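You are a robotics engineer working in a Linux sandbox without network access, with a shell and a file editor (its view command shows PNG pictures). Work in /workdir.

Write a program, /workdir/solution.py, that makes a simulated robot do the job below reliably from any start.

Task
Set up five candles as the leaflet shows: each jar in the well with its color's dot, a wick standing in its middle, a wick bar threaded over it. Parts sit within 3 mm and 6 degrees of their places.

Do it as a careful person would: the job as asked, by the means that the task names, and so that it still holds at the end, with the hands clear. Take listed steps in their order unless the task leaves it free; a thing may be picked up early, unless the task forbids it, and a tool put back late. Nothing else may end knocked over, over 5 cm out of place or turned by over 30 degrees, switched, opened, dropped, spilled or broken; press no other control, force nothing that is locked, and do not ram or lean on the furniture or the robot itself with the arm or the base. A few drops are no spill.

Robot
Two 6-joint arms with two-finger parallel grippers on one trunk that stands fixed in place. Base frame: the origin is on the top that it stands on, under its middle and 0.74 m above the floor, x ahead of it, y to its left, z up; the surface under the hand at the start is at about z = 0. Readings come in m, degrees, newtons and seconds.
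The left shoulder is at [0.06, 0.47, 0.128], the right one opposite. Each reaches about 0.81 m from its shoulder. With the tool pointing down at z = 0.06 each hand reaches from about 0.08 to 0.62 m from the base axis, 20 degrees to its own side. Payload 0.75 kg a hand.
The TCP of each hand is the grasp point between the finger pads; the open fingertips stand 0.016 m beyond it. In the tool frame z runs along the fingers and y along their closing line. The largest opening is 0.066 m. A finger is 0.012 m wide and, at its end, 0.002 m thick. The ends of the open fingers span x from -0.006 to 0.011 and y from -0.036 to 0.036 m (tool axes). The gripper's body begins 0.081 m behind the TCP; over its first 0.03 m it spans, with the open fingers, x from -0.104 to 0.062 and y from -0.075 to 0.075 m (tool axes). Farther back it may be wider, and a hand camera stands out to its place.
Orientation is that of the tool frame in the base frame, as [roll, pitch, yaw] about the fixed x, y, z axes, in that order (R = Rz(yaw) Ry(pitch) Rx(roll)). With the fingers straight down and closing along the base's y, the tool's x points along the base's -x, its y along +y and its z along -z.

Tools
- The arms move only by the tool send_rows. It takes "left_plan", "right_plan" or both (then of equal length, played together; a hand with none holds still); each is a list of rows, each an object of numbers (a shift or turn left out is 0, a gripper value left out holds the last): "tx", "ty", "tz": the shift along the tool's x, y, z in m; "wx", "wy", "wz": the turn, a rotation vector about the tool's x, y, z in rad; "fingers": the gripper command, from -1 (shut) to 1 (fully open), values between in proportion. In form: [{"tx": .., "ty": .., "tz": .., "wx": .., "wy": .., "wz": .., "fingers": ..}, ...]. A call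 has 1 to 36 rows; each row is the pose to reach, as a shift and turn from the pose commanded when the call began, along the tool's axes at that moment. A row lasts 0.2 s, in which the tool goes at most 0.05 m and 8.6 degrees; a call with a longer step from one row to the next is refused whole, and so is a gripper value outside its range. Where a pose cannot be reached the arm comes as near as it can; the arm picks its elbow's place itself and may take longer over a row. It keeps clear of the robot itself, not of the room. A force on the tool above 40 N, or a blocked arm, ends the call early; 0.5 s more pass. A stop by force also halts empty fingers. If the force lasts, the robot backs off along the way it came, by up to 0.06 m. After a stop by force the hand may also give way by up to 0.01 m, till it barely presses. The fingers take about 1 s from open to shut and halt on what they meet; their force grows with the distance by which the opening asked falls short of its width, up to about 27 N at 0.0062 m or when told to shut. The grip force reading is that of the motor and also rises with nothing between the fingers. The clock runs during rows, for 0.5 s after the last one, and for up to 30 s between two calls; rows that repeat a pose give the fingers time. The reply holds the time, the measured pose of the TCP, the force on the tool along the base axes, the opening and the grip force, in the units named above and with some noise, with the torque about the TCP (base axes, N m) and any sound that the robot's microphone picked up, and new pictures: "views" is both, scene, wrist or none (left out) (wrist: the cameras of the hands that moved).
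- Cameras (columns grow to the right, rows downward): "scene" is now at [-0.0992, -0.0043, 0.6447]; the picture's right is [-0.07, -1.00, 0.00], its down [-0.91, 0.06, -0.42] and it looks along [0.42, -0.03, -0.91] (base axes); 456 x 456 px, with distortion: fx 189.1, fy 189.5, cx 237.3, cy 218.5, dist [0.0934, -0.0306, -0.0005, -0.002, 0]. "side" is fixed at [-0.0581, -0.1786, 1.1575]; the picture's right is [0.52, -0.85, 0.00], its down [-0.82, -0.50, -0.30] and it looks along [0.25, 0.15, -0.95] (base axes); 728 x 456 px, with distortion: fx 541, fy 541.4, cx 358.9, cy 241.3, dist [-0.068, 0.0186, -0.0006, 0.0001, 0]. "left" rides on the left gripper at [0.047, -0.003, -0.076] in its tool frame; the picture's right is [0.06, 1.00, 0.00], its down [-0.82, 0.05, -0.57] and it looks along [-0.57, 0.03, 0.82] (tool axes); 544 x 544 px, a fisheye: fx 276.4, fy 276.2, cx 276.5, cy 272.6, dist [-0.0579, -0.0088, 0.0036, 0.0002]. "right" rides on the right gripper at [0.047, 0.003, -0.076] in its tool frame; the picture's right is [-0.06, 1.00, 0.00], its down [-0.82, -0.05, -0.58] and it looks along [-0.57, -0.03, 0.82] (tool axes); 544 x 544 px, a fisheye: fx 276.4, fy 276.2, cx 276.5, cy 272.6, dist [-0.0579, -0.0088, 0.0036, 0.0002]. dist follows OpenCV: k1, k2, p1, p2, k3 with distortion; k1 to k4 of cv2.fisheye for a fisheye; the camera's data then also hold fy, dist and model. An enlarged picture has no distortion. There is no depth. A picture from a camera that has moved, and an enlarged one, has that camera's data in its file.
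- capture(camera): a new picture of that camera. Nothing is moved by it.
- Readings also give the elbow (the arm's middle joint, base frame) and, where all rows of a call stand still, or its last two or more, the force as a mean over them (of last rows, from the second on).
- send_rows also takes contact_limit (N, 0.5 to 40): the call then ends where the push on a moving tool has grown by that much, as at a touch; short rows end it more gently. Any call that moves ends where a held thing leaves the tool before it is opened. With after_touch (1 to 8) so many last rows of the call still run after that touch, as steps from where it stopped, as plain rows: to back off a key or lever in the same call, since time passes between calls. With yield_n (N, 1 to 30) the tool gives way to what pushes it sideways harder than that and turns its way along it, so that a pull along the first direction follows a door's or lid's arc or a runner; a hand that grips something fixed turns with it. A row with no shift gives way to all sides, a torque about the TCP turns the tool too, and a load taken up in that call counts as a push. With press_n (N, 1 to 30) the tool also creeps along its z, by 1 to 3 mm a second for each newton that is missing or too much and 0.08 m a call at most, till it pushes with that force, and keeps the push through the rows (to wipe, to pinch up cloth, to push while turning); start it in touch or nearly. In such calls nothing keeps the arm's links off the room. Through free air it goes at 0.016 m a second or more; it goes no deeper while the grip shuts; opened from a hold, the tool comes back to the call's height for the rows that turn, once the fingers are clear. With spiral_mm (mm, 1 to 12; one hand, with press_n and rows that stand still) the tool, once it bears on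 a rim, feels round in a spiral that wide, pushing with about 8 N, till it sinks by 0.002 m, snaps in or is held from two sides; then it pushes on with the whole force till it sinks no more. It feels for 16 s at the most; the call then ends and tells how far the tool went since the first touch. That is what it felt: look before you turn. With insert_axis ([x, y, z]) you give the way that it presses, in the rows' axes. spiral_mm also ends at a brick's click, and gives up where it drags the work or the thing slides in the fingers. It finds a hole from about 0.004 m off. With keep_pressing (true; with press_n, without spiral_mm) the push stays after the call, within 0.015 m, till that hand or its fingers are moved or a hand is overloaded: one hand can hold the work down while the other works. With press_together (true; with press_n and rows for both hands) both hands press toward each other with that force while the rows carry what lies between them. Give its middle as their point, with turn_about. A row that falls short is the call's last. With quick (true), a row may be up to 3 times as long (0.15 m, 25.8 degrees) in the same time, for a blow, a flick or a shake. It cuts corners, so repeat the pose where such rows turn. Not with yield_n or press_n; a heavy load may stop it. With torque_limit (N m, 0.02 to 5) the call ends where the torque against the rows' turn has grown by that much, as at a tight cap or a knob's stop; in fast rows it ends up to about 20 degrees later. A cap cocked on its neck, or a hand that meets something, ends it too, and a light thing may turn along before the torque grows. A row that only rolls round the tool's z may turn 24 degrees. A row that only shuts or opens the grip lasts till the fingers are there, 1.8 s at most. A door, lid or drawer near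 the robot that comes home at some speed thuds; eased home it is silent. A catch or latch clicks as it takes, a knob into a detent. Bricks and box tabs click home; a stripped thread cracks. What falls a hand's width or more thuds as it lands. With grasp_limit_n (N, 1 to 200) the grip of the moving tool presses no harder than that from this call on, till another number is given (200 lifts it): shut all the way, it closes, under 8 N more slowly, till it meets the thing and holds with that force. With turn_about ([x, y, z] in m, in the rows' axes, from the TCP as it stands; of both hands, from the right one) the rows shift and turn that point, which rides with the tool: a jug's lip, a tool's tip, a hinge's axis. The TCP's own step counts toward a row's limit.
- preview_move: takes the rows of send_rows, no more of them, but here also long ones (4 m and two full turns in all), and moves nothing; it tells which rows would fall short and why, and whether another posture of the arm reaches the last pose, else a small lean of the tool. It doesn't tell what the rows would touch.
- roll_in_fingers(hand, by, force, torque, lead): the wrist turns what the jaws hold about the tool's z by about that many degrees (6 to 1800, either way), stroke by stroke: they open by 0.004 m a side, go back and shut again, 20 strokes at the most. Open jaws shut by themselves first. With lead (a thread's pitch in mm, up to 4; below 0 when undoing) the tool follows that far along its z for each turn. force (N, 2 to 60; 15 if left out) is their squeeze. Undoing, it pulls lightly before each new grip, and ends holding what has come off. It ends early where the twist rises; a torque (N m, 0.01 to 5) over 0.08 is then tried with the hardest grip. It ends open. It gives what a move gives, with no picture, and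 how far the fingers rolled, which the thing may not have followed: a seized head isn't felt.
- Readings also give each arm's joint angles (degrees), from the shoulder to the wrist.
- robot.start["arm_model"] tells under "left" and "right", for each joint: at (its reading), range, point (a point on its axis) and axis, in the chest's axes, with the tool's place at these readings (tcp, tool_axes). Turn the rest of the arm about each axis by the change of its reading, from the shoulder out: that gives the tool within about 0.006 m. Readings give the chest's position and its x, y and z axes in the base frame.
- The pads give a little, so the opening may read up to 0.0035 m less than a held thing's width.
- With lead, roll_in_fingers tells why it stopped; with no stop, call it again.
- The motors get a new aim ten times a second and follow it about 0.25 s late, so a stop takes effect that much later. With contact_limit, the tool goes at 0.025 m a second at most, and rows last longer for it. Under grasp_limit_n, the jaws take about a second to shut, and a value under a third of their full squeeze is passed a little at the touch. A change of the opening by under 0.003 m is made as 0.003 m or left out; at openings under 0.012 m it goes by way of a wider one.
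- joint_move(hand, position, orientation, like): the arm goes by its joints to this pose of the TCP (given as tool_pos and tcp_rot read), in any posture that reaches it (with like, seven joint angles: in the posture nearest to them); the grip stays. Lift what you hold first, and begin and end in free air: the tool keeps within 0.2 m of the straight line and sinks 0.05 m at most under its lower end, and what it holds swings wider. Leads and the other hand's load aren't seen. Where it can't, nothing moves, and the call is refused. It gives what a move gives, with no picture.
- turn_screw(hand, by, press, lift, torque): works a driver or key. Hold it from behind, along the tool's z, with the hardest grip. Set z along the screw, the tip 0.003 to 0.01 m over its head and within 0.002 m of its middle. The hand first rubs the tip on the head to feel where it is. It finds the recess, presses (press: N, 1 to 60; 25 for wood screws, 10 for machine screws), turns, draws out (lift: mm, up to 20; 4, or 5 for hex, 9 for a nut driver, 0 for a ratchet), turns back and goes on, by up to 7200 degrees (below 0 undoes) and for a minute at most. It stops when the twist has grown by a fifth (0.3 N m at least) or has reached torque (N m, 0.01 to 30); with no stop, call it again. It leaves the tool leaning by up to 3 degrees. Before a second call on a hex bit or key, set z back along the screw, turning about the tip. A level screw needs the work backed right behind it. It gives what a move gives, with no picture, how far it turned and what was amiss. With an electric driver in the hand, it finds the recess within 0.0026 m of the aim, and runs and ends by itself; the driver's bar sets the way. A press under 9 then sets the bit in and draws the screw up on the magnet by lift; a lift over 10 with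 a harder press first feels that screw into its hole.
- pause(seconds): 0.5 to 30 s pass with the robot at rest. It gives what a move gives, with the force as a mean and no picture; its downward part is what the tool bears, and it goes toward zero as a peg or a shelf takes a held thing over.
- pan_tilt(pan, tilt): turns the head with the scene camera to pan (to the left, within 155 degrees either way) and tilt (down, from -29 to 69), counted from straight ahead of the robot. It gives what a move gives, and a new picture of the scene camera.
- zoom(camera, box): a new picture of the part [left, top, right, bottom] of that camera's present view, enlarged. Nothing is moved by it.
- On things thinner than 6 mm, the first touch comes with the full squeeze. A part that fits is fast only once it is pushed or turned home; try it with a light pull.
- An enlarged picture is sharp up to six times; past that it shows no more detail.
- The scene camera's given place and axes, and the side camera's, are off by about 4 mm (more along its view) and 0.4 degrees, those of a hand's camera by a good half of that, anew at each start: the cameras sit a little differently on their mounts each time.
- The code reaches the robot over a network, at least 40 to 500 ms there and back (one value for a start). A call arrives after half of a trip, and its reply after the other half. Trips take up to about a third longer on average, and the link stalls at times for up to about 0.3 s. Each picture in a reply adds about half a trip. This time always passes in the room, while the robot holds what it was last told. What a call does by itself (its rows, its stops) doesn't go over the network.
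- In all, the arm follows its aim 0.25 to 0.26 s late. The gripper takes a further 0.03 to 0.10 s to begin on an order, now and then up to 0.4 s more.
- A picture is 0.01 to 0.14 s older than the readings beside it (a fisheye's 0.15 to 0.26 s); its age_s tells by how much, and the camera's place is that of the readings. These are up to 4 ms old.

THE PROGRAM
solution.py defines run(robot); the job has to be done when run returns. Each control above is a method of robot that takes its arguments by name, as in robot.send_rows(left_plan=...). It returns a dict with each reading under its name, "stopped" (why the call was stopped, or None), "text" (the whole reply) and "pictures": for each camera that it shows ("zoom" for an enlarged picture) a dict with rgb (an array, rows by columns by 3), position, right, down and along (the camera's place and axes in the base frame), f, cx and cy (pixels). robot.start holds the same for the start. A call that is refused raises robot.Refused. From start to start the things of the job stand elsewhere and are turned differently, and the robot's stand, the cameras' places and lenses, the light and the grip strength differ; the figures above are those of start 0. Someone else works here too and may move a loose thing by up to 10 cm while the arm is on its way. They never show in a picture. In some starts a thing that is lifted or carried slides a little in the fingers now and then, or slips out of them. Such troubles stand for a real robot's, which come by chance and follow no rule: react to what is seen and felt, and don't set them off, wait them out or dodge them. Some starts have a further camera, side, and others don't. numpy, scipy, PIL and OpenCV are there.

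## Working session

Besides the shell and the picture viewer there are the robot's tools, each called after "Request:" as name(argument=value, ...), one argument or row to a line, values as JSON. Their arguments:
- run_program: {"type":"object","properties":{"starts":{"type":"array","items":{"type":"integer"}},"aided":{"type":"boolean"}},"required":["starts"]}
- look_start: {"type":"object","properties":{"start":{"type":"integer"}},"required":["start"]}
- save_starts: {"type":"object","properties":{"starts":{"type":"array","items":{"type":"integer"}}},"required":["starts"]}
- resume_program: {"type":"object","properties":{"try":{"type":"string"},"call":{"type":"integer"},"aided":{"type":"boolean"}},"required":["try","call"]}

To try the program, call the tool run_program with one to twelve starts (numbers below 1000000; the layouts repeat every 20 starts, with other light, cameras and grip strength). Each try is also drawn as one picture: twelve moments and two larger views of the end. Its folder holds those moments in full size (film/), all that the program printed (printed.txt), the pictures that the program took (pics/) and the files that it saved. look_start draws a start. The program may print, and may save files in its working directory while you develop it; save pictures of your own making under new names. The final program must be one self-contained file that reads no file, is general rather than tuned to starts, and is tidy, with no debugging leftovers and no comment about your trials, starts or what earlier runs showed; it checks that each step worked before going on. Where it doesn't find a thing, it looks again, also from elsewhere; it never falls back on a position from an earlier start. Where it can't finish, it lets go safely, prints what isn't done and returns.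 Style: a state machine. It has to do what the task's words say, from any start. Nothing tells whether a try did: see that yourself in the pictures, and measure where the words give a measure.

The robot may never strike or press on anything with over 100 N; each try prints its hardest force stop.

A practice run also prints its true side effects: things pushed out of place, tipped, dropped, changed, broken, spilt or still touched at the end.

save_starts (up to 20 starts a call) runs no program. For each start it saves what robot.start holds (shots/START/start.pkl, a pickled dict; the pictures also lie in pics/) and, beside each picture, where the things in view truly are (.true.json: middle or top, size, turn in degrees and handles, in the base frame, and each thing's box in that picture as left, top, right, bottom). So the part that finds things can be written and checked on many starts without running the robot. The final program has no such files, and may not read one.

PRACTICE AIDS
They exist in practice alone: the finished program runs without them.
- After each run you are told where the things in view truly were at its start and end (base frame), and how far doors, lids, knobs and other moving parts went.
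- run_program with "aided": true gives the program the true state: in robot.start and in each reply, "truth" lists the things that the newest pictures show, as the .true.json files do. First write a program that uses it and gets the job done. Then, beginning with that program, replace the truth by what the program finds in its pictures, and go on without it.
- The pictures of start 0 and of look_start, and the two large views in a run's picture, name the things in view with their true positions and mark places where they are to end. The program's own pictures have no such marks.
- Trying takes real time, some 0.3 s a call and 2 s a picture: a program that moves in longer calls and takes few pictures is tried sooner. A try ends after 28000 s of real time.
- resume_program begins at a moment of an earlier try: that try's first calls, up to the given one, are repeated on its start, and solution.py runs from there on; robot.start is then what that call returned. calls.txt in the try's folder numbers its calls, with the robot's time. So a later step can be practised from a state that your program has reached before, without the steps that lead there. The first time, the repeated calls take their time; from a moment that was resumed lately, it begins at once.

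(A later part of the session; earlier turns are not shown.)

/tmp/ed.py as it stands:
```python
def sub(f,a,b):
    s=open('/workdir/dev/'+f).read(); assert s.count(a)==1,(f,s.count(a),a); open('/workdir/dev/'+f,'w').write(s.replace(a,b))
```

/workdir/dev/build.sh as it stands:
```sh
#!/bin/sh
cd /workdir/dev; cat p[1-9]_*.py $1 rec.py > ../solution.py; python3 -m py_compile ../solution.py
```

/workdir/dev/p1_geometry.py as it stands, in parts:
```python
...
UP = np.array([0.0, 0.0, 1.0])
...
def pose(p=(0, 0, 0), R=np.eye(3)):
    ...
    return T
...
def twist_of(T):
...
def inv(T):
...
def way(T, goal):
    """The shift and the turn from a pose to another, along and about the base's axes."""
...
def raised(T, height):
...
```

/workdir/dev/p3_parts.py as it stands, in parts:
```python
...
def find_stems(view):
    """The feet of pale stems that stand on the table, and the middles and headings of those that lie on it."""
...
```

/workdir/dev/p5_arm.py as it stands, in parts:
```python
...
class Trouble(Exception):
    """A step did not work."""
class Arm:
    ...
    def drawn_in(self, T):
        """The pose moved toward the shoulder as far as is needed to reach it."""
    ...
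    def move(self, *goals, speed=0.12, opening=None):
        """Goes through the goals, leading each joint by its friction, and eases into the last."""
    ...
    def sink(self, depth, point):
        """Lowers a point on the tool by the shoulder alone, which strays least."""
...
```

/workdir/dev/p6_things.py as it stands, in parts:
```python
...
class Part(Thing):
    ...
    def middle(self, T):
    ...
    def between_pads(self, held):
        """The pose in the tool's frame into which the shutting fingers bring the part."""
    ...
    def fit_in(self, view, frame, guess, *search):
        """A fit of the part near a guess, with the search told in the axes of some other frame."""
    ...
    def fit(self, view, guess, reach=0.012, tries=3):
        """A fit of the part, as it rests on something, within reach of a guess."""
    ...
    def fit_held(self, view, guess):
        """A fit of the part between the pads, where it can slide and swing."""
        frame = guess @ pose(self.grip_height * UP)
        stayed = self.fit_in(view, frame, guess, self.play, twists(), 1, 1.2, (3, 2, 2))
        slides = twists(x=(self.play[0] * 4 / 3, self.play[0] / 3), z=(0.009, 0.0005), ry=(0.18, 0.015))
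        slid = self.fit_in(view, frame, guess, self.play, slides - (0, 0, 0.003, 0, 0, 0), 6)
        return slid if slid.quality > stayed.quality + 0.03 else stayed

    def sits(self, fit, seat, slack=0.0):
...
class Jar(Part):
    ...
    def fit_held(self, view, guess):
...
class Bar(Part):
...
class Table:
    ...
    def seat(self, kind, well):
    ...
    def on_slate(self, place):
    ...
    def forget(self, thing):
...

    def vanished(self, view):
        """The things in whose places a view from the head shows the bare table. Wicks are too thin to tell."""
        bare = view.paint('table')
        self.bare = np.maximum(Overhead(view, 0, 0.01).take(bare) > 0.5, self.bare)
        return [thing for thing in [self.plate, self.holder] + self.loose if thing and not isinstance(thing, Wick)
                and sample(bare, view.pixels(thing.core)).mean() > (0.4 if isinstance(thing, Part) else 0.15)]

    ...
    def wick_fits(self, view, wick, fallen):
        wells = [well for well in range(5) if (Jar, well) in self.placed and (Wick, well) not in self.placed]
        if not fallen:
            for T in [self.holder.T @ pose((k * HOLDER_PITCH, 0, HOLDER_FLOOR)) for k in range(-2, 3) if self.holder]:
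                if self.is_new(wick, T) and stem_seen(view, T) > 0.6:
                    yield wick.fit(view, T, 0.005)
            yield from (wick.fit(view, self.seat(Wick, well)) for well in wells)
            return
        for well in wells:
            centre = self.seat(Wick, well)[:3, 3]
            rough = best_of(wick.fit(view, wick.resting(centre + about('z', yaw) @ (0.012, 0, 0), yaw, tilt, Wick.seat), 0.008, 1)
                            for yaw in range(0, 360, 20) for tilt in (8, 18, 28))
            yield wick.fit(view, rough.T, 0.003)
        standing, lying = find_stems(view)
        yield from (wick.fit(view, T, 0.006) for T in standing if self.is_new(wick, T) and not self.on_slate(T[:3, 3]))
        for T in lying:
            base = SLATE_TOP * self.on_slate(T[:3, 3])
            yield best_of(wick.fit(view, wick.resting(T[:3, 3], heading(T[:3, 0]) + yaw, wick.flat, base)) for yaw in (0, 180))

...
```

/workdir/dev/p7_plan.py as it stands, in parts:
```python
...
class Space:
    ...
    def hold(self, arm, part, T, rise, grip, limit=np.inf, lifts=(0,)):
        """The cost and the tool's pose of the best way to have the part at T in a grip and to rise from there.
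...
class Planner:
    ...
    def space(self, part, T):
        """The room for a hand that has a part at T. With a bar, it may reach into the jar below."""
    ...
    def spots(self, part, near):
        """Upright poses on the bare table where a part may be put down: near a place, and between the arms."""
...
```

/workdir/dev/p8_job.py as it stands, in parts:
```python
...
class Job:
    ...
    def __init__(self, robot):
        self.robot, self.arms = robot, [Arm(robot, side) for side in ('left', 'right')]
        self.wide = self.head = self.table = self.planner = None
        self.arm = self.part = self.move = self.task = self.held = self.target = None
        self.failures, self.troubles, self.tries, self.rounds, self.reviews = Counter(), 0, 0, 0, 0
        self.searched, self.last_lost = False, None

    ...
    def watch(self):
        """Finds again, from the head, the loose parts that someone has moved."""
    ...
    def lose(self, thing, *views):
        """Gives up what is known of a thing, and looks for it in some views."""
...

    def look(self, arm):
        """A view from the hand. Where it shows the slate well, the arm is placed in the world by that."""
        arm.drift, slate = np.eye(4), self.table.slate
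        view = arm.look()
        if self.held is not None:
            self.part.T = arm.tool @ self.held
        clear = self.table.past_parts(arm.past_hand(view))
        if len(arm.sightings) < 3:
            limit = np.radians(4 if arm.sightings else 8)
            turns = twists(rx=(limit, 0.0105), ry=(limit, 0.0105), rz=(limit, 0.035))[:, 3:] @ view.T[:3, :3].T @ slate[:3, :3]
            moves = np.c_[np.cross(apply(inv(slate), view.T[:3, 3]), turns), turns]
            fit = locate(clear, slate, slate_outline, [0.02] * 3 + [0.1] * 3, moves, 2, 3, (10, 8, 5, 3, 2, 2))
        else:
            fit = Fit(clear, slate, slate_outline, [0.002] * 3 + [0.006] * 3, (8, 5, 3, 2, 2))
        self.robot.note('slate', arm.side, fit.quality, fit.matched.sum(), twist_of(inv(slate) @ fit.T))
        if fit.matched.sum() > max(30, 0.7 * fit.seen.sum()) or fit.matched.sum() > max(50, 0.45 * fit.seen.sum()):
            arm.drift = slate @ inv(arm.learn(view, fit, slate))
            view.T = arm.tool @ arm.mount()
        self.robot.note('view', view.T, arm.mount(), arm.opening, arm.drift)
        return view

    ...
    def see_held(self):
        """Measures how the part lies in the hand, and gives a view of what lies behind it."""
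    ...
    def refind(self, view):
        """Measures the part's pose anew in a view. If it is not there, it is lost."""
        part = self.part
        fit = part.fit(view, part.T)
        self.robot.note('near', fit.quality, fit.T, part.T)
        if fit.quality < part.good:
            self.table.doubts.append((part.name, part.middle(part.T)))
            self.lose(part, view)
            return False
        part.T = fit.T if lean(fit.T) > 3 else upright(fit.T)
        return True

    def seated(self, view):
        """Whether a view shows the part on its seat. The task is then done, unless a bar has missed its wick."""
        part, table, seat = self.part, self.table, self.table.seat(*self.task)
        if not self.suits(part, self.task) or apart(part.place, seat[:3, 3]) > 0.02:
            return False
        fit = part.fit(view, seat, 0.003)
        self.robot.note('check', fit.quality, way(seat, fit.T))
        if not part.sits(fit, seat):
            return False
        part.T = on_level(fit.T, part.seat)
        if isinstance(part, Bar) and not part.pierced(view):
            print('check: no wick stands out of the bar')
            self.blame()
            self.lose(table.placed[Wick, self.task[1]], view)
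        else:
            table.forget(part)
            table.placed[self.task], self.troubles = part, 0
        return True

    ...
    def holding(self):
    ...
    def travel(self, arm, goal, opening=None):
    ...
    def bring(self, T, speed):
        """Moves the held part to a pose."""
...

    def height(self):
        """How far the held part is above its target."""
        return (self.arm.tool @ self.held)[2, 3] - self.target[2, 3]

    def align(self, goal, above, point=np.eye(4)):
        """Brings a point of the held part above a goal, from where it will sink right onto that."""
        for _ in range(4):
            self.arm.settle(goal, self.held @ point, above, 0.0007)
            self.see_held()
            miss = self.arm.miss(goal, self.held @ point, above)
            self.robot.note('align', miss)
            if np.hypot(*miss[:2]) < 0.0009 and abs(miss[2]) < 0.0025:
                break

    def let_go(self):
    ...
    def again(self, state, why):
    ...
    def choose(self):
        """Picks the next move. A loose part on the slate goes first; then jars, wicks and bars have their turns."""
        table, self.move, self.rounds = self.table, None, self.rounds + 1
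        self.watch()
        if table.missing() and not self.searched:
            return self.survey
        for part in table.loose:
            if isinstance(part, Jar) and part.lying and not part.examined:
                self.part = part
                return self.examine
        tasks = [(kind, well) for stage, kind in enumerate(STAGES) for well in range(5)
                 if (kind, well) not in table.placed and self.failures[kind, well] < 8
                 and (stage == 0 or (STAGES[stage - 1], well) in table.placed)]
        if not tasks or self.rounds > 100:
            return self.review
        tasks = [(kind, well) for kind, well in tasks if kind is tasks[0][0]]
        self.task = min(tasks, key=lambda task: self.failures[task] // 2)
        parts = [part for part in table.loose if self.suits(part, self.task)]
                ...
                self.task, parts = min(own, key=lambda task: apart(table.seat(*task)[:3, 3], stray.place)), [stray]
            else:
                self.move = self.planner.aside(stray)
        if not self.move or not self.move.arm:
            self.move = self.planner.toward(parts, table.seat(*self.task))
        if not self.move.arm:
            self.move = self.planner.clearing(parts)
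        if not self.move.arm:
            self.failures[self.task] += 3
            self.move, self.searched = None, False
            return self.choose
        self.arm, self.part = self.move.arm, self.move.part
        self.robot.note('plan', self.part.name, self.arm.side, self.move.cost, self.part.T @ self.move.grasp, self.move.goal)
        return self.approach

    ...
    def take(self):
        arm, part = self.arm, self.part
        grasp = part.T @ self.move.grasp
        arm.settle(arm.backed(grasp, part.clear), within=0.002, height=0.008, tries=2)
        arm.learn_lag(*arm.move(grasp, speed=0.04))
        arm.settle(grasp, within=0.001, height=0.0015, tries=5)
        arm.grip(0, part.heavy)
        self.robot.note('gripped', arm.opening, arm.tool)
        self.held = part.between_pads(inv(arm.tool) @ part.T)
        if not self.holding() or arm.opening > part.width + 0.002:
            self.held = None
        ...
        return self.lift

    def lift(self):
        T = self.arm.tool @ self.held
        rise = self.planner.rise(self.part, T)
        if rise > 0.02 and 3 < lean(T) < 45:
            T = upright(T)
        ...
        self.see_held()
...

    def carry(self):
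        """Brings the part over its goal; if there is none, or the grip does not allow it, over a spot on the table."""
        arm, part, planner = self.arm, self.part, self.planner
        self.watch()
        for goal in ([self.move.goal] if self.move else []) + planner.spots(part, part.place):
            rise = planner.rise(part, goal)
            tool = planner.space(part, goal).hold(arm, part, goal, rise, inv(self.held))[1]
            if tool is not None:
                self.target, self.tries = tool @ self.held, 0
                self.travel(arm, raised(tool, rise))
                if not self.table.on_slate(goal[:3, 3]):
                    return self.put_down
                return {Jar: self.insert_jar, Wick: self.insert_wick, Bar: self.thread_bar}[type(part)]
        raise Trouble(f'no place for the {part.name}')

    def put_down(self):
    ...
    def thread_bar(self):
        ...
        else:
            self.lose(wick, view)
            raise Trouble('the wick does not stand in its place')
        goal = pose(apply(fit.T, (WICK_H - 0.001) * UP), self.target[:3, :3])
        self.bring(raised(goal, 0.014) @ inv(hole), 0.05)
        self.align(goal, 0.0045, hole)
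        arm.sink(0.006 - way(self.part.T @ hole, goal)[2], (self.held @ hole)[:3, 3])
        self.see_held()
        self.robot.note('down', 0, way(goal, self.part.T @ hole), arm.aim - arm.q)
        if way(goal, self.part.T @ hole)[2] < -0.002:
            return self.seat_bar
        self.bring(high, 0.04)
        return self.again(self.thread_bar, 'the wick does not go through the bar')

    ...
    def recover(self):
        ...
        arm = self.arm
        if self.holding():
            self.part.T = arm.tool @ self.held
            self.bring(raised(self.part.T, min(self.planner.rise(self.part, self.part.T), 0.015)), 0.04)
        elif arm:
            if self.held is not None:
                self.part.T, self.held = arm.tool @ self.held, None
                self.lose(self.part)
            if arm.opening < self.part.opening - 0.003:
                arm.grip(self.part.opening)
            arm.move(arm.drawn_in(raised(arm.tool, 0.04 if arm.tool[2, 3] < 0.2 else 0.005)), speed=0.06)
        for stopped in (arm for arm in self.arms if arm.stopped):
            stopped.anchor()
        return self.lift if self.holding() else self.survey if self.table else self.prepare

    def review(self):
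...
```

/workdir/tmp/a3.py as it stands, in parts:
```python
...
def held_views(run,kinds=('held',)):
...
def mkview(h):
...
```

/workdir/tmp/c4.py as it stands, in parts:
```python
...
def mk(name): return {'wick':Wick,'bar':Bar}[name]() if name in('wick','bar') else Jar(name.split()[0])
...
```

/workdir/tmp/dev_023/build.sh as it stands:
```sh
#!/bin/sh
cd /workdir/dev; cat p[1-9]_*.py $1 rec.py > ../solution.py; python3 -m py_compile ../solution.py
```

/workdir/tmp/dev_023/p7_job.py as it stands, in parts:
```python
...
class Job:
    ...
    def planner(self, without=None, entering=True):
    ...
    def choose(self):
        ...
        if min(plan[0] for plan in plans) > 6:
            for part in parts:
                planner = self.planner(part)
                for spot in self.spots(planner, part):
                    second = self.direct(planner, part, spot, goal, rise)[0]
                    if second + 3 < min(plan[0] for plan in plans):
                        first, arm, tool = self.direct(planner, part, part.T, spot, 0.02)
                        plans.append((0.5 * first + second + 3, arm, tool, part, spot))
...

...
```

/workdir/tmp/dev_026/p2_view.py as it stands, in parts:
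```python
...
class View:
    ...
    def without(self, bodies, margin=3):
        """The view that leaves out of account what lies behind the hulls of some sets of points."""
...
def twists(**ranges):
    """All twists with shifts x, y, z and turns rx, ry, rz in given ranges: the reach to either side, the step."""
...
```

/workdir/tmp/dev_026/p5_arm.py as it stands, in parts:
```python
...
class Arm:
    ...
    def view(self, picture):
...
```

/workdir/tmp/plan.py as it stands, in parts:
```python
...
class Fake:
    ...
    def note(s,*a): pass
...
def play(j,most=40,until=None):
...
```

```bash
cd /tmp; cat > e2.py <<'E'
from ed import sub
f='p6_things.py'
sub(f,"""        stayed = self.fit_in(view, frame, guess, self.play, twists(), 1, 1.2, (3, 2, 2))
        slides = twists(x=(self.play[0] * 4 / 3, self.play[0] / 3), z=(0.009, 0.0005), ry=(0.18, 0.015))
        slid = self.fit_in(view, frame, guess, self.play, slides - (0, 0, 0.003, 0, 0, 0), 6)
        return slid if slid.quality > stayed.quality + 0.03 else stayed
""","""        stayed, aside = self.fit_in(view, frame, guess, self.play, twists(), 1, 1.2, (3, 2, 2)), self.play[0] / 3
        slides = twists(x=(4 * aside, aside), z=(0.009, 0.0005), ry=(0.18, 0.015)) - (0, 0, 0.003, 0, 0, 0)
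        slid = self.fit_in(view, frame, guess, self.play, slides, 6)
        near = slid if slid.quality > stayed.quality + 0.03 else stayed
        if near.quality > self.good:
            return near
        slides = twists(x=(12 * aside, aside), z=(0.015, 0.001), ry=(0.5, 0.025)) - (0, 0, 0.009, 0, 0, 0)
        far = self.fit_in(view, frame, guess, np.multiply(self.play, (6, 1, 6, 1, 10, 1)), slides, 8, 2, (6, 4, 3, 2, 2))
        return far if far.quality > near.quality + 0.15 else near
""")
sub(f,"""            yield from (wick.fit(view, self.seat(Wick, well)) for well in wells)
""","""            yield from (wick.fit(view, self.seat(Wick, well), 0.015) for well in wells)
""")
sub(f,"""        standing, lying = find_stems(view)
""","""        view = view.without([part.body for part in self.parts], 4)
        standing, lying = find_stems(view)
""")
sub(f,"""    def vanished(self, view):
""","""    def reopen(self, task):
        \"\"\"Counts a part that was in place among the loose ones again.\"\"\"
        self.loose.append(self.placed.pop(task))

    def vanished(self, view):
""")
f='p8_job.py'
sub(f,"""            self.lose(table.placed[Wick, self.task[1]], view)
""","""            table.reopen((Wick, self.task[1]))
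""")
sub(f,"""                table.forget(part)
                table.loose.append(part)
""","""                table.reopen((kind, well))
""")
sub(f,"""            self.lose(wick, view)
            raise Trouble('the wick does not stand in its place')
""","""            self.table.reopen((Wick, self.task[1]))
            raise Trouble('the wick does not stand in its place')
""")
sub(f,"""        T = self.arm.tool @ self.held
        rise = self.planner.rise(self.part, T)
""","""        T, taken = self.arm.tool @ self.held, self.held
        rise = self.planner.rise(self.part, T)
""")
sub(f,"""        self.see_held()
        return self.carry
""","""        self.see_held()
        if np.linalg.norm(way(taken, self.held)[:3]) > 0.012:
            raise Trouble(f'the {self.part.name} has slid in the fingers')
        return self.carry
""")
sub(f,"""        arm.sink(0.006 - way(self.part.T @ hole, goal)[2], (self.held @ hole)[:3, 3])
        self.see_held()
        self.robot.note('down', 0, way(goal, self.part.T @ hole), arm.aim - arm.q)
        if way(goal, self.part.T @ hole)[2] < -0.002:
            return self.seat_bar
""","""        aimed = self.held
        arm.sink(0.006 - way(self.part.T @ hole, goal)[2], (aimed @ hole)[:3, 3])
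        self.see_held()
        self.robot.note('down', 0, way(goal, self.part.T @ hole), arm.aim - arm.q)
        swing = np.degrees(np.linalg.norm(way(aimed, self.held)[3:]))
        if swing > 10:
            raise Trouble('the bar has swung in the fingers')
        if swing < 2.5 and way(goal, self.part.T @ hole)[2] < -0.002:
            return self.seat_bar
""")
sub(f,"""            self.failures[self.task] += 3
            self.move, self.searched = None, False
""","""            for part in parts:
                if part.lying:
                    self.doubt(part)
            self.failures[self.task] += 3
            self.move, self.searched = None, False
""")
sub(f,"""            self.table.doubts.append((part.name, part.middle(part.T)))
            self.lose(part, view)
            return False
""","""            self.doubt(part, view)
            return False
""")
sub(f,"""    def look(self, arm):
""","""    def doubt(self, part, *views):
        \"\"\"Loses a part that may have been something else than it seemed.\"\"\"
        self.table.doubts.append((part.name, part.middle(part.T)))
        self.lose(part, *views)

    def look(self, arm):
""")
E
python3 e2.py; cd /workdir; cat > dev/x_knock.py <<'E'

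class Knock(Job):
    knocked = set()

    def align(self, goal, above, point=np.eye(4)):
        well = self.task[1]
        if isinstance(self.part, Bar) and well not in self.knocked:
            self.knocked.add(well)
            off = [(0.004, 0), (0, 0.004), (-0.004, 0), (0.005, -0.003), (-0.005, 0.003)][well]
            super().align(pose((*off, 0)) @ goal, above, point)
            self.robot.note('knock', well)
            if well >= 3:
                self.arm.sink(0.025, self.held[:3, 3])
                self.bring(raised(goal, 0.008) @ inv(point), 0.03)
                self.see_held()
            return
        super().align(goal, above, point)


def run(robot):
    Knock(robot).run()
E
sh dev/build.sh x_knock.py; cd tmp; cat > c7.py <<'E'
from c4 import *
runs=sorted(glob.glob('/workdir/runs/02[6-8]*')+glob.glob('/workdir/runs/03[1-9]*'))[int(sys.argv[1])::2]
for run in runs:
    run=run.split('/')[-1]
    for h in held_views(run):
        p=mk(h['name'])
        if h['note'][1]<p.good+0.02:
            v=mkview(h); g=h['note'][3]; f=p.fit_held(v,g); G=pose(p.grip_height*UP)
            if f.quality>h['note'][1]+0.03: print(run,h['call'],h['state'],h['name'],f'q{h["note"][1]:.2f} -> {f.quality:.2f}',tw(twist_of(inv(g@G)@f.T@G)))
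E
(python3 c7.py 0 > p1.txt & python3 c7.py 1 > p2.txt; wait); cat p1.txt p2.txt
```

```text
026_start37 140 insert_jar green jar q0.51 -> 0.62 [-0.3 0.1 0.6][0.0 0.2 0.0]
032_start57 96 lift green jar q0.33 -> 0.84 [0.9 0.1 -19.7][0.1 -0.2 0.0]
032_start57 99 lift green jar q0.32 -> 0.75 [0.9 0.1 -19.7][0.1 -0.2 -0.0]
032_start57 102 lift green jar q0.25 -> 0.76 [0.8 0.1 -19.7][0.1 -0.3 0.0]
032_start57 105 lift green jar q0.28 -> 0.80 [0.9 0.1 -19.7][0.0 -0.2 0.0]
032_start57 108 lift green jar q0.32 -> 0.76 [0.8 0.1 -19.7][0.1 -0.3 -0.0]
032_start57 111 lift green jar q0.31 -> 0.79 [0.8 0.1 -19.7][0.1 -0.4 0.0]
032_start57 114 lift green jar q0.28 -> 0.80 [0.7 0.1 -19.6][-0.0 -0.4 -0.0]
026_start44 511 insert_wick wick q0.62 -> 0.65 [0.0 0.1 0.9][-0.1 -0.2 0.0]
026_start44 630 insert_wick wick q0.64 -> 0.67 [0.0 -0.1 0.7][0.2 -0.6 -0.0]
026_start44 658 insert_wick wick q0.64 -> 0.70 [0.0 -0.0 0.4][0.1 -0.2 -0.0]
026_start44 686 insert_wick wick q0.62 -> 0.67 [0.0 0.2 0.7][-0.5 0.4 0.0]
032_start51 402 thread_bar bar q0.54 -> 0.88 [-2.2 -0.2 1.1][0.0 -21.4 0.3]
```

Request:
run_program(
  starts=[51,25],
  aided=true,
)

```text
start 51: the program ran to its end; ended at 885 s after 506 calls; force stops 0; side effects: none; picture: runs/033_start51/film.png
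truly, at the start (base frame, m): red candle jar middle [0.259, -0.5, 0.031], turned -47.0 degrees; waxed wick middle [0.365, -0.265, 0.051], turned -89.0 degrees; wick bar middle [0.518, 0.078, 0.008], turned 23.0 degrees; yellow candle jar middle [0.321, -0.625, 0.031], turned 64.0 degrees; waxed wick middle [0.365, -0.305, 0.051], turned -89.0 degrees; wick bar middle [0.436, -0.123, 0.008], turned 148.0 degrees; green candle jar middle [0.22, 0.094, 0.031], turned 111.0 degrees; waxed wick middle [0.366, -0.345, 0.051], turned -89.0 degrees; wick bar middle [0.359, -0.091, 0.008], turned 78.0 degrees; blue candle jar middle [0.316, 0.079, 0.031], turned -64.0 degrees; waxed wick middle [0.367, -0.385, 0.051], turned -89.0 degrees; wick bar middle [0.528, -0.085, 0.008], turned -149.0 degrees; purple candle jar middle [0.267, 0.241, 0.031], turned 169.0 degrees; waxed wick middle [0.368, -0.425, 0.051], turned -89.0 degrees; wick bar middle [0.469, -0.212, 0.008], turned -23.0 degrees; purple mosaic tile middle [0.374, 0.508, 0.008], turned 110.0 degrees
truly, at the end (base frame, m): red candle jar middle [0.26, -0.035, 0.04], turned 13.0 degrees; waxed wick middle [0.259, -0.035, 0.061], turned -105.0 degrees; wick bar middle [0.518, 0.078, 0.008], turned 23.0 degrees; yellow candle jar middle [0.26, -0.117, 0.04], turned 154.0 degrees; waxed wick middle [0.26, -0.118, 0.061], turned -104.0 degrees; wick bar middle [0.261, -0.118, 0.074], turned 180.0 degrees; green candle jar middle [0.26, -0.2, 0.04], turned 96.0 degrees; waxed wick middle [0.261, -0.2, 0.061], turned -103.0 degrees; wick bar middle [0.252, -0.331, 0.027], turned -6.0 degrees; blue candle jar middle [0.26, -0.281, 0.04], turned -79.0 degrees; waxed wick middle [0.259, -0.281, 0.061], turned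 -119.0 degrees; wick bar middle [0.26, -0.201, 0.074], turned -180.0 degrees; purple candle jar middle [0.26, -0.363, 0.04], turned 136.0 degrees; waxed wick middle [0.26, -0.364, 0.061], turned -75.0 degrees; wick bar middle [0.26, -0.035, 0.074], turned 0.0 degrees; blue mosaic tile middle [0.26, 0.5, 0.008], turned -10.0 degrees
seat_bar: the bar does not sit on its jar
carry: no place for the bar
carry: no place for the bar
carry: no place for the bar
carry: no place for the bar
carry: no place for the bar
carry: no place for the bar
Not done, counted from the left: bar 4, bar 5

start 25: the program ran to its end; ended at 820 s after 499 calls; force stops 0; side effects: none; picture: runs/033_start25/film.png
truly, at the start (base frame, m): red candle jar middle [0.281, -0.508, 0.031], turned 103.0 degrees; waxed wick middle [0.381, -0.233, 0.051], turned -109.0 degrees; wick bar middle [0.37, -0.147, 0.008], turned 150.0 degrees; yellow candle jar middle [0.243, -0.632, 0.031], turned -36.0 degrees; waxed wick middle [0.368, -0.27, 0.051], turned -109.0 degrees; wick bar middle [0.111, 0.117, 0.008], turned -173.0 degrees; green candle jar middle [0.147, 0.209, 0.031], turned 148.0 degrees; waxed wick middle [0.355, -0.308, 0.051], turned -109.0 degrees; wick bar middle [0.498, 0.055, 0.008], turned -10.0 degrees; blue candle jar middle [0.308, 0.147, 0.031], turned -78.0 degrees; waxed wick middle [0.342, -0.346, 0.051], turned -109.0 degrees; wick bar middle [0.36, -0.053, 0.008], turned -177.0 degrees; purple candle jar middle [0.329, 0.256, 0.031], turned 96.0 degrees; waxed wick middle [0.329, -0.384, 0.051], turned -109.0 degrees; wick bar middle [0.349, 0.028, 0.008], turned 82.0 degrees; white mosaic tile middle [0.31, 0.45, 0.008], turned -105.0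 degrees
truly, at the end (base frame, m): red candle jar middle [0.21, 0.014, 0.04], turned -167.0 degrees; waxed wick middle [0.21, -0.068, 0.061], turned -76.0 degrees; wick bar middle [0.21, -0.15, 0.074], turned -180.0 degrees; yellow candle jar middle [0.211, -0.068, 0.04], turned 85.0 degrees; waxed wick middle [0.209, 0.013, 0.061], turned -89.0 degrees; wick bar middle [0.362, -0.154, 0.008], turned 133.0 degrees; green candle jar middle [0.21, -0.151, 0.04], turned 133.0 degrees; waxed wick middle [0.21, -0.151, 0.061], turned -133.0 degrees; wick bar middle [0.498, 0.055, 0.008], turned -10.0 degrees; blue candle jar middle [0.21, -0.231, 0.04], turned -92.0 degrees; waxed wick middle [0.21, -0.231, 0.061], turned -103.0 degrees; wick bar middle [0.211, -0.068, 0.074], turned -180.0 degrees; purple candle jar middle [0.211, -0.313, 0.04], turned 126.0 degrees; waxed wick middle [0.21, -0.313, 0.061], turned -73.0 degrees; wick bar middle [0.211, 0.013, 0.074], turned -180.0 degrees; blue mosaic tile middle [0.21, 0.55, 0.008], turned -10.0 degrees
thread_bar: the bar is not seen in the hand
put_down: the bar is not seen in the hand
lift: the bar is not seen in the hand
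lift: the bar is not seen in the hand
lift: the bar is not seen in the hand
lift: the bar is not seen in the hand
lift: the bar is not seen in the hand
Not done, counted from the left: bar 4, bar 5
```

```bash
cd /workdir/tmp; for r in 51 25; do python3 show.py 033_start$r 300 520 plan,knock,down,tip,lose | grep -A100 -m1 "plan bar" | cut -c1-120; done;  python3 show.py 033_start51 440 520 held | cut -c1-120; python3 show.py 033_start25 455 520 held | cut -c1-120
```

```text
318 plan bar right cost3.5 tilt0 at[363 -82 20] goal[263 -29 65]
323 lose p355 bar [362.5 -83.9 -0.9] lean0.0 yaw78 -> bar[439.7 -115.5 -0.4] lean0.0 yaw148 missing1
330 plan bar right cost3.7 tilt0 at[475 -206 20] goal[263 -29 65]
343 tip p375 0.9831 [-1.7 0.6 -0.4] [261.7 -28.0 15.3] lean0.2 yaw0
346 knock p378 0
348 down 0.0 [4.0 -0.5 -8.4][-1.5 0.7 -0.0] lag[-0.12 -0.52 -0.30 0.05 -0.05 -0.13]
353 down 1000.0 [-0.0 0.3 -0.3][-0.4 0.2 0.1] lag[-0.25 -0.46 0.47 0.38 -0.61 -0.15]
357 plan bar right cost3.6 tilt0 at[441 -117 20] goal[263 -111 65]
369 tip p401 1 [-1.4 0.0 -0.5] [262.1 -110.4 15.2] lean0.3 yaw0
374 knock p406 1
376 down 0.0 [-0.3 4.4 -6.4][-1.8 1.1 0.0] lag[-0.04 -0.44 -0.16 0.01 -0.13 -0.13]
380 down 1000.0 [0.8 -0.4 0.1][0.2 -0.5 -0.1] lag[-0.11 -0.14 0.18 -0.02 -0.27 -0.01]
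384 plan bar right cost4.5 tilt20 at[531 -79 21] goal[263 -193 65]
402 tip p434 1 [-0.3 -0.5 -0.3] [263.5 -193.3 15.4] lean0.3 yaw0
405 knock p437 2
407 down 0.0 [-2.5 1.1 0.6][-0.7 -3.1 0.6] lag[-0.03 0.60 0.14 0.39 -0.04 0.06]
410 tip p442 0.9848 [-0.1 -0.3 -0.1] [263.7 -193.3 15.6] lean0.4 yaw0
418 down 0.0 [-0.4 0.1 -4.7][-1.1 0.7 -0.1] lag[-0.03 0.20 -0.22 -0.14 0.03 -0.02]
422 down 1000.0 [0.2 -1.1 0.1][-0.1 0.1 -0.1] lag[0.07 0.05 0.17 -0.38 -0.35 0.39]
426 plan bar right cost4.7 tilt0 at[371 8 20] goal[263 -275 65]
441 tip p474 0.9655 [-1.3 -0.0 -0.2] [262.4 -274.6 15.5] lean0.3 yaw0
446 knock p479 3
451 down 0.0 [-0.2 -0.4 -2.6][-1.2 45.0 -0.9] lag[-0.13 0.04 -0.18 0.03 0.05 -0.24]
455 tip p488 0.9091 [-0.6 0.3 -0.5] [262.9 -274.6 15.2] lean0.1 yaw0
461 down 0.0 [-0.3 -1.1 -5.6][-1.4 1.2 -0.1] lag[0.10 0.29 -0.28 -0.22 0.10 0.14]
464 down 1000.0 [2.0 1.1 2.4][0.5 -0.1 -0.1] lag[-0.13 0.41 0.37 0.06 -0.32 0.17]
468 down 1000.0 [1.3 2.6 2.6][0.8 -0.4 0.0] lag[0.15 0.46 0.39 0.14 -0.31 -0.28]
472 down 1000.0 [1.4 3.0 3.0][0.8 -0.4 -0.2] lag[0.04 0.36 0.53 0.05 -0.38 -0.41]
476 down 1000.0 [1.4 2.8 3.0][0.9 -0.7 0.1] lag[0.12 0.37 0.55 -0.16 -0.41 -0.01]
334 plan bar left cost3.5 tilt0 at[350 29 20] goal[211 15 65]
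349 tip p382 0.9828 [-1.6 -0.2 0.4] [209.5 14.5 16.1] lean0.2 yaw0
353 knock p386 0
355 down 0.0 [3.8 -0.4 -3.7][0.6 0.5 -0.2] lag[0.00 -0.09 -0.34 0.08 0.03 0.10]
358 down 1000.0 [0.2 -0.4 0.0][0.0 -0.1 0.2] lag[0.17 -0.46 0.33 -0.11 -0.53 0.03]
362 plan bar right cost3.4 tilt0 at[364 -51 20] goal[211 -67 65]
378 tip p411 0.9245 [-0.5 -0.2 -0.9] [211.4 -66.9 14.8] lean0.4 yaw0
382 knock p415 1
384 down 0.0 [0.0 4.5 -5.8][-0.7 0.3 -0.1] lag[-0.01 -0.17 -0.31 -0.01 -0.02 0.04]
388 down 1000.0 [0.4 -0.0 -0.2][-0.0 0.1 0.1] lag[-0.10 -0.14 0.16 0.19 -0.32 0.06]
392 plan bar right cost3.9 tilt0 at[374 -146 20] goal[212 -149 65]
406 tip p439 1 [-0.3 -0.7 -0.4] [212.2 -149.4 15.3] lean0.4 yaw0
409 knock p442 2
411 down 0.0 [-5.1 -0.5 -8.5][-2.0 0.9 0.3] lag[-0.21 -0.24 -0.58 0.08 0.12 -0.16]
415 down 1000.0 [0.0 0.4 -0.1][-0.0 0.2 0.1] lag[-0.01 -0.15 0.40 -0.13 -0.63 0.38]
419 plan bar left cost7.7 tilt0 at[114 118 20] goal[340 0 0]
443 plan bar right cost4.0 tilt10 at[340 0 21] goal[213 -231 65]
461 tip p494 0.9697 [-1.4 0.6 -0.4] [211.9 -230.4 15.3] lean0.3 yaw0
469 knock p502 3
441 held p474 q0.92 [-0.2 0.0 0.2][-0.1 0.2 0.0] lean0.4 open15.3
446 held p479 q0.92 [0.0 -0.0 -0.1][-0.1 -0.1 -0.0] lean0.4 open15.3
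449 held p482 q0.45 [0.5 0.2 13.9][0.1 33.3 -1.3] lean33.6 open13.0
451 held p484 q0.83 [-1.5 0.0 3.8][2.7 7.5 0.1] lean45.0 open13.0
455 held p488 q0.98 [-1.3 0.2 0.2][1.3 0.3 -0.2] lean1.4 open13.0
459 held p493 q0.95 [-0.2 0.2 0.1][0.6 0.0 0.1] lean0.6 open13.0
461 held p495 q0.93 [0.0 0.0 0.0][0.2 -0.0 0.1] lean1.8 open13.0
464 held p498 q0.84 [0.1 -0.1 0.1][0.1 0.3 -0.2] lean0.5 open13.0
468 held p502 q0.85 [-0.1 0.0 -0.0][0.0 0.0 0.0] lean0.9 open13.0
472 held p506 q0.82 [-0.1 -0.0 -0.0][-0.0 0.2 -0.1] lean0.9 open13.0
476 held p510 q0.76 [0.1 0.1 0.1][0.3 -0.2 0.1] lean1.1 open13.0
479 held p513 q0.79 [0.0 -0.1 -0.1][-0.1 0.1 -0.2] lean0.3 open13.0
483 held p517 q0.79 [0.0 0.0 0.1][0.0 -0.1 0.0] lean0.4 open13.0
487 held p521 q0.80 [-0.0 0.0 0.0][-0.1 0.0 0.1] lean0.5 open13.0
491 held p525 q0.88 [0.0 -0.0 -0.0][-0.1 0.1 0.0] lean1.3 open13.0
495 held p529 q0.93 [0.0 -0.0 0.0][0.2 -0.1 -0.1] lean1.7 open13.0
499 held p533 q0.87 [0.1 0.0 0.0][-0.1 -0.0 0.2] lean2.7 open13.0
456 held p489 q0.95 [0.3 -0.2 0.6][-0.5 -0.3 -0.0] lean0.7 open15.2
461 held p494 q0.89 [0.0 0.1 -0.0][0.3 0.5 0.0] lean0.6 open15.2
469 held p502 q0.89 [0.1 -0.1 0.1][-0.2 -0.2 -0.1] lean0.2 open15.2
472 held p505 q0.43 [-1.6 -0.2 -4.4][-0.2 8.1 -0.0] lean8.4 open15.2
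475 held p508 q0.45 [-5.7 -0.2 -7.2][-0.2 10.1 -0.1] lean10.5 open15.2
479 held p512 q0.33 [3.1 -7.8 -4.0][-3.1 -1.4 1.0] lean3.6 open15.2
482 held p515 q0.37 [3.8 -8.7 -3.3][-2.6 -1.4 0.8] lean3.4 open15.2
485 held p518 q0.33 [3.7 -8.0 -3.2][-0.8 -0.3 1.0] lean1.5 open15.2
488 held p521 q0.38 [2.4 -5.1 -3.6][-6.8 -3.4 -0.9] lean8.4 open15.2
491 held p524 q0.37 [3.1 -7.3 -3.2][-2.1 -0.8 1.0] lean3.0 open15.2
494 held p527 q0.33 [2.8 -5.6 -4.2][-5.2 -2.6 -0.3] lean6.5 open15.2
```

```bash
cd /tmp; cat > e3.py <<'E'
from ed import sub
f='p8_job.py'
sub(f,"""        self.arm = self.part = self.move = self.task = self.held = self.target = None
""","""        self.arm = self.part = self.move = self.task = self.taken = self.held = self.target = None
""")
sub(f,"""        self.held = part.between_pads(inv(arm.tool) @ part.T)
""","""        self.taken = self.held = part.between_pads(inv(arm.tool) @ part.T)
""")
sub(f,"""        T, taken = self.arm.tool @ self.held, self.held
""","""        T = self.arm.tool @ self.held
""")
sub(f,"""        if np.linalg.norm(way(taken, self.held)[:3]) > 0.012:
""","""        if self.move and np.linalg.norm(way(self.taken, self.held)[:3]) > 0.012:
""")
sub(f,"""        arm, part, planner = self.arm, self.part, self.planner
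        self.watch()
        for goal in ([self.move.goal] if self.move else []) + planner.spots(part, part.place):
            rise = planner.rise(part, goal)
            tool = planner.space(part, goal).hold(arm, part, goal, rise, inv(self.held))[1]
            if tool is not None:
                self.target, self.tries = tool @ self.held, 0
                self.travel(arm, raised(tool, rise))
                if not self.table.on_slate(goal[:3, 3]):
                    return self.put_down
                return {Jar: self.insert_jar, Wick: self.insert_wick, Bar: self.thread_bar}[type(part)]
        raise Trouble(f'no place for the {part.name}')
""","""        self.watch()
        self.hover(([self.move.goal] if self.move else []) + self.planner.spots(self.part, self.part.place))
        self.tries = 0
        if not self.table.on_slate(self.target[:3, 3]):
            return self.put_down
        return {Jar: self.insert_jar, Wick: self.insert_wick, Bar: self.thread_bar}[type(self.part)]
""")
sub(f,"""    def height(self):
""","""    def hover(self, goals, extra=0.0):
        \"\"\"Brings the held part over the first goal that its grip allows, and makes that its target.\"\"\"
        for goal in goals:
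            rise = self.planner.rise(self.part, goal) + extra
            tool = self.planner.space(self.part, goal).hold(self.arm, self.part, goal, rise, inv(self.held))[1]
            if tool is not None:
                self.target = tool @ self.held
                return self.travel(self.arm, raised(tool, rise))
        raise Trouble(f'no place for the {self.part.name}')

    def height(self):
""")
sub(f,"""        return self.lift if self.holding() else self.survey if self.table else self.prepare
""","""        if self.holding():
            return self.lift if self.troubles < 2 or self.troubles % 2 else self.shed
        return self.survey if self.table else self.prepare

    def shed(self):
        \"\"\"Sets a part that lies badly in the hand on the table, as it was taken: the table's top then rights it.\"\"\"
        self.held = self.taken
        self.arm.move(self.arm.drawn_in(raised(self.arm.tool, max(0.17 - self.arm.tool[2, 3], 0.005))), speed=0.06)
        self.hover(self.planner.spots(self.part, self.part.place), 0.13)
        self.bring(raised(self.target, 0.04), 0.06)
        self.bring(self.target, 0.02)
        self.let_go()
        return self.choose
""")
E
python3 e3.py; cd /workdir; cat > dev/x_knock.py <<'E'

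class Knock(Job):
    knocked = set()

    def thread_bar(self):
        well = self.task[1]
        if well not in self.knocked and well < 4:
            self.knocked.add(well)
            d = np.array([(0, 1, 0), (0, -1, 0), (0.5, 1, 0), (-0.5, -1, 0)][well])
            side = pose(-0.02 * d) @ self.target
            self.bring(raised(side, Bar.entry - Bar.seat), 0.06)
            self.bring(raised(side, 0.021), 0.04)
            self.bring(raised(pose(0.022 * d) @ self.target, 0.021), 0.03)
            self.bring(raised(self.target, Bar.entry - Bar.seat), 0.04)
            self.robot.note('knock', well)
        return super().thread_bar()

    def align(self, goal, above, point=np.eye(4)):
        if isinstance(self.part, Bar) and self.task[1] == 4 and 4 not in self.knocked:
            self.knocked.add(4)
            super().align(pose((0.007, 0, 0)) @ goal, above, point)
            self.robot.note('knock', 4)
            self.arm.sink(0.02, self.held[:3, 3])
            self.troubles = 1
            raise Trouble('test')
        super().align(goal, above, point)


def run(robot):
    Knock(robot).run()
E
sh dev/build.sh x_knock.py
```

```text
(no output)
```

Request:
run_program(
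  starts=[51,25],
  aided=true,
)

```text
start 51: the program ran to its end; ended at 2632 s after 1395 calls; force stops 0; side effects: none; picture: runs/034_start51/film.png
truly, at the start (base frame, m): red candle jar middle [0.259, -0.5, 0.031], turned -47.0 degrees; waxed wick middle [0.365, -0.265, 0.051], turned -89.0 degrees; wick bar middle [0.518, 0.078, 0.008], turned 23.0 degrees; yellow candle jar middle [0.321, -0.625, 0.031], turned 64.0 degrees; waxed wick middle [0.365, -0.305, 0.051], turned -89.0 degrees; wick bar middle [0.436, -0.123, 0.008], turned 148.0 degrees; green candle jar middle [0.22, 0.094, 0.031], turned 111.0 degrees; waxed wick middle [0.366, -0.345, 0.051], turned -89.0 degrees; wick bar middle [0.359, -0.091, 0.008], turned 78.0 degrees; blue candle jar middle [0.316, 0.079, 0.031], turned -64.0 degrees; waxed wick middle [0.367, -0.385, 0.051], turned -89.0 degrees; wick bar middle [0.528, -0.085, 0.008], turned -149.0 degrees; purple candle jar middle [0.267, 0.241, 0.031], turned 169.0 degrees; waxed wick middle [0.368, -0.425, 0.051], turned -89.0 degrees; wick bar middle [0.469, -0.212, 0.008], turned -23.0 degrees; purple mosaic tile middle [0.374, 0.508, 0.008], turned 110.0 degrees
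truly, at the end (base frame, m): red candle jar middle [0.26, -0.037, 0.04], turned 12.0 degrees; waxed wick middle [0.266, -0.183, 0.066], turned -85.0 degrees; wick bar middle [0.518, 0.078, 0.008], turned 23.0 degrees; yellow candle jar middle [0.26, -0.117, 0.04], turned 154.0 degrees; waxed wick middle [0.261, -0.117, 0.061], turned -117.0 degrees; wick bar middle [0.261, -0.363, 0.074], turned -180.0 degrees; green candle jar middle [0.259, -0.201, 0.04], turned 96.0 degrees; waxed wick middle [0.259, -0.202, 0.061], turned -90.0 degrees; wick bar middle [0.397, -0.147, 0.008], turned 119.0 degrees; blue candle jar middle [0.26, -0.281, 0.04], turned -79.0 degrees; waxed wick middle [0.259, -0.281, 0.061], turned -144.0 degrees; wick bar middle [0.26, -0.281, 0.074], turned -180.0 degrees; purple candle jar middle [0.26, -0.364, 0.04], turned 93.0 degrees; waxed wick middle [0.26, -0.364, 0.061], turned -76.0 degrees; wick bar middle [0.26, -0.117, 0.074], turned 0.0 degrees; blue mosaic tile middle [0.26, 0.5, 0.008], turned -10.0 degrees
thread_bar: the wick does not stand in its place
take: the fingers have not shut on the wick
thread_bar: the wick does not stand in its place
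thread_bar: the wick does not stand in its place
thread_bar: the wick does not stand in its place
check: no wick stands out of the bar
thread_bar: test
take: out of reach
check: no wick stands out of the bar
thread_bar: the wick does not stand in its place
thread_bar: the wick does not stand in its place
thread_bar: the wick does not stand in its place
thread_bar: the wick does not stand in its place
take: the fingers have not shut on the wick
insert_wick: out of reach
insert_wick: out of reach
insert_wick: the wick does not come to the middle of its jar
Not done, counted from the left: wick 1, bar 1, bar 3

start 25: the program ran to its end; ended at 1692 s after 953 calls; force stops 0; side effects: none; picture: runs/034_start25/film.png
truly, at the start (base frame, m): red candle jar middle [0.281, -0.508, 0.031], turned 103.0 degrees; waxed wick middle [0.381, -0.233, 0.051], turned -109.0 degrees; wick bar middle [0.37, -0.147, 0.008], turned 150.0 degrees; yellow candle jar middle [0.243, -0.632, 0.031], turned -36.0 degrees; waxed wick middle [0.368, -0.27, 0.051], turned -109.0 degrees; wick bar middle [0.111, 0.117, 0.008], turned -173.0 degrees; green candle jar middle [0.147, 0.209, 0.031], turned 148.0 degrees; waxed wick middle [0.355, -0.308, 0.051], turned -109.0 degrees; wick bar middle [0.498, 0.055, 0.008], turned -10.0 degrees; blue candle jar middle [0.308, 0.147, 0.031], turned -78.0 degrees; waxed wick middle [0.342, -0.346, 0.051], turned -109.0 degrees; wick bar middle [0.36, -0.053, 0.008], turned -177.0 degrees; purple candle jar middle [0.329, 0.256, 0.031], turned 96.0 degrees; waxed wick middle [0.329, -0.384, 0.051], turned -109.0 degrees; wick bar middle [0.349, 0.028, 0.008], turned 82.0 degrees; white mosaic tile middle [0.31,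 0.45, 0.008], turned -105.0 degrees
truly, at the end (base frame, m): red candle jar middle [0.21, 0.014, 0.04], turned -167.0 degrees; waxed wick middle [0.209, -0.067, 0.061], turned -78.0 degrees; wick bar middle [0.21, -0.15, 0.074], turned -180.0 degrees; yellow candle jar middle [0.21, -0.067, 0.04], turned 85.0 degrees; waxed wick middle [0.208, 0.027, 0.058], turned -79.0 degrees; wick bar middle [0.211, -0.313, 0.074], turned 180.0 degrees; green candle jar middle [0.21, -0.15, 0.04], turned 117.0 degrees; waxed wick middle [0.21, -0.15, 0.061], turned -89.0 degrees; wick bar middle [0.498, 0.055, 0.008], turned -10.0 degrees; blue candle jar middle [0.209, -0.232, 0.04], turned -98.0 degrees; waxed wick middle [0.209, -0.232, 0.061], turned -80.0 degrees; wick bar middle [0.21, -0.066, 0.074], turned -180.0 degrees; purple candle jar middle [0.209, -0.314, 0.04], turned 69.0 degrees; waxed wick middle [0.209, -0.313, 0.061], turned -76.0 degrees; wick bar middle [0.21, -0.231, 0.074], turned 0.0 degrees; blue mosaic tile middle [0.21, 0.55, 0.008], turned -10.0 degrees
carry: stopped in row 12 (left hand): the held thing left the tool; the commanded pose is now the measured one
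thread_bar: the wick does not stand in its place
thread_bar: the wick does not stand in its place
thread_bar: the wick does not stand in its place
thread_bar: the wick does not stand in its place
thread_bar: the wick does not stand in its place
thread_bar: test
Not done, counted from the left: wick 1, bar 1
```

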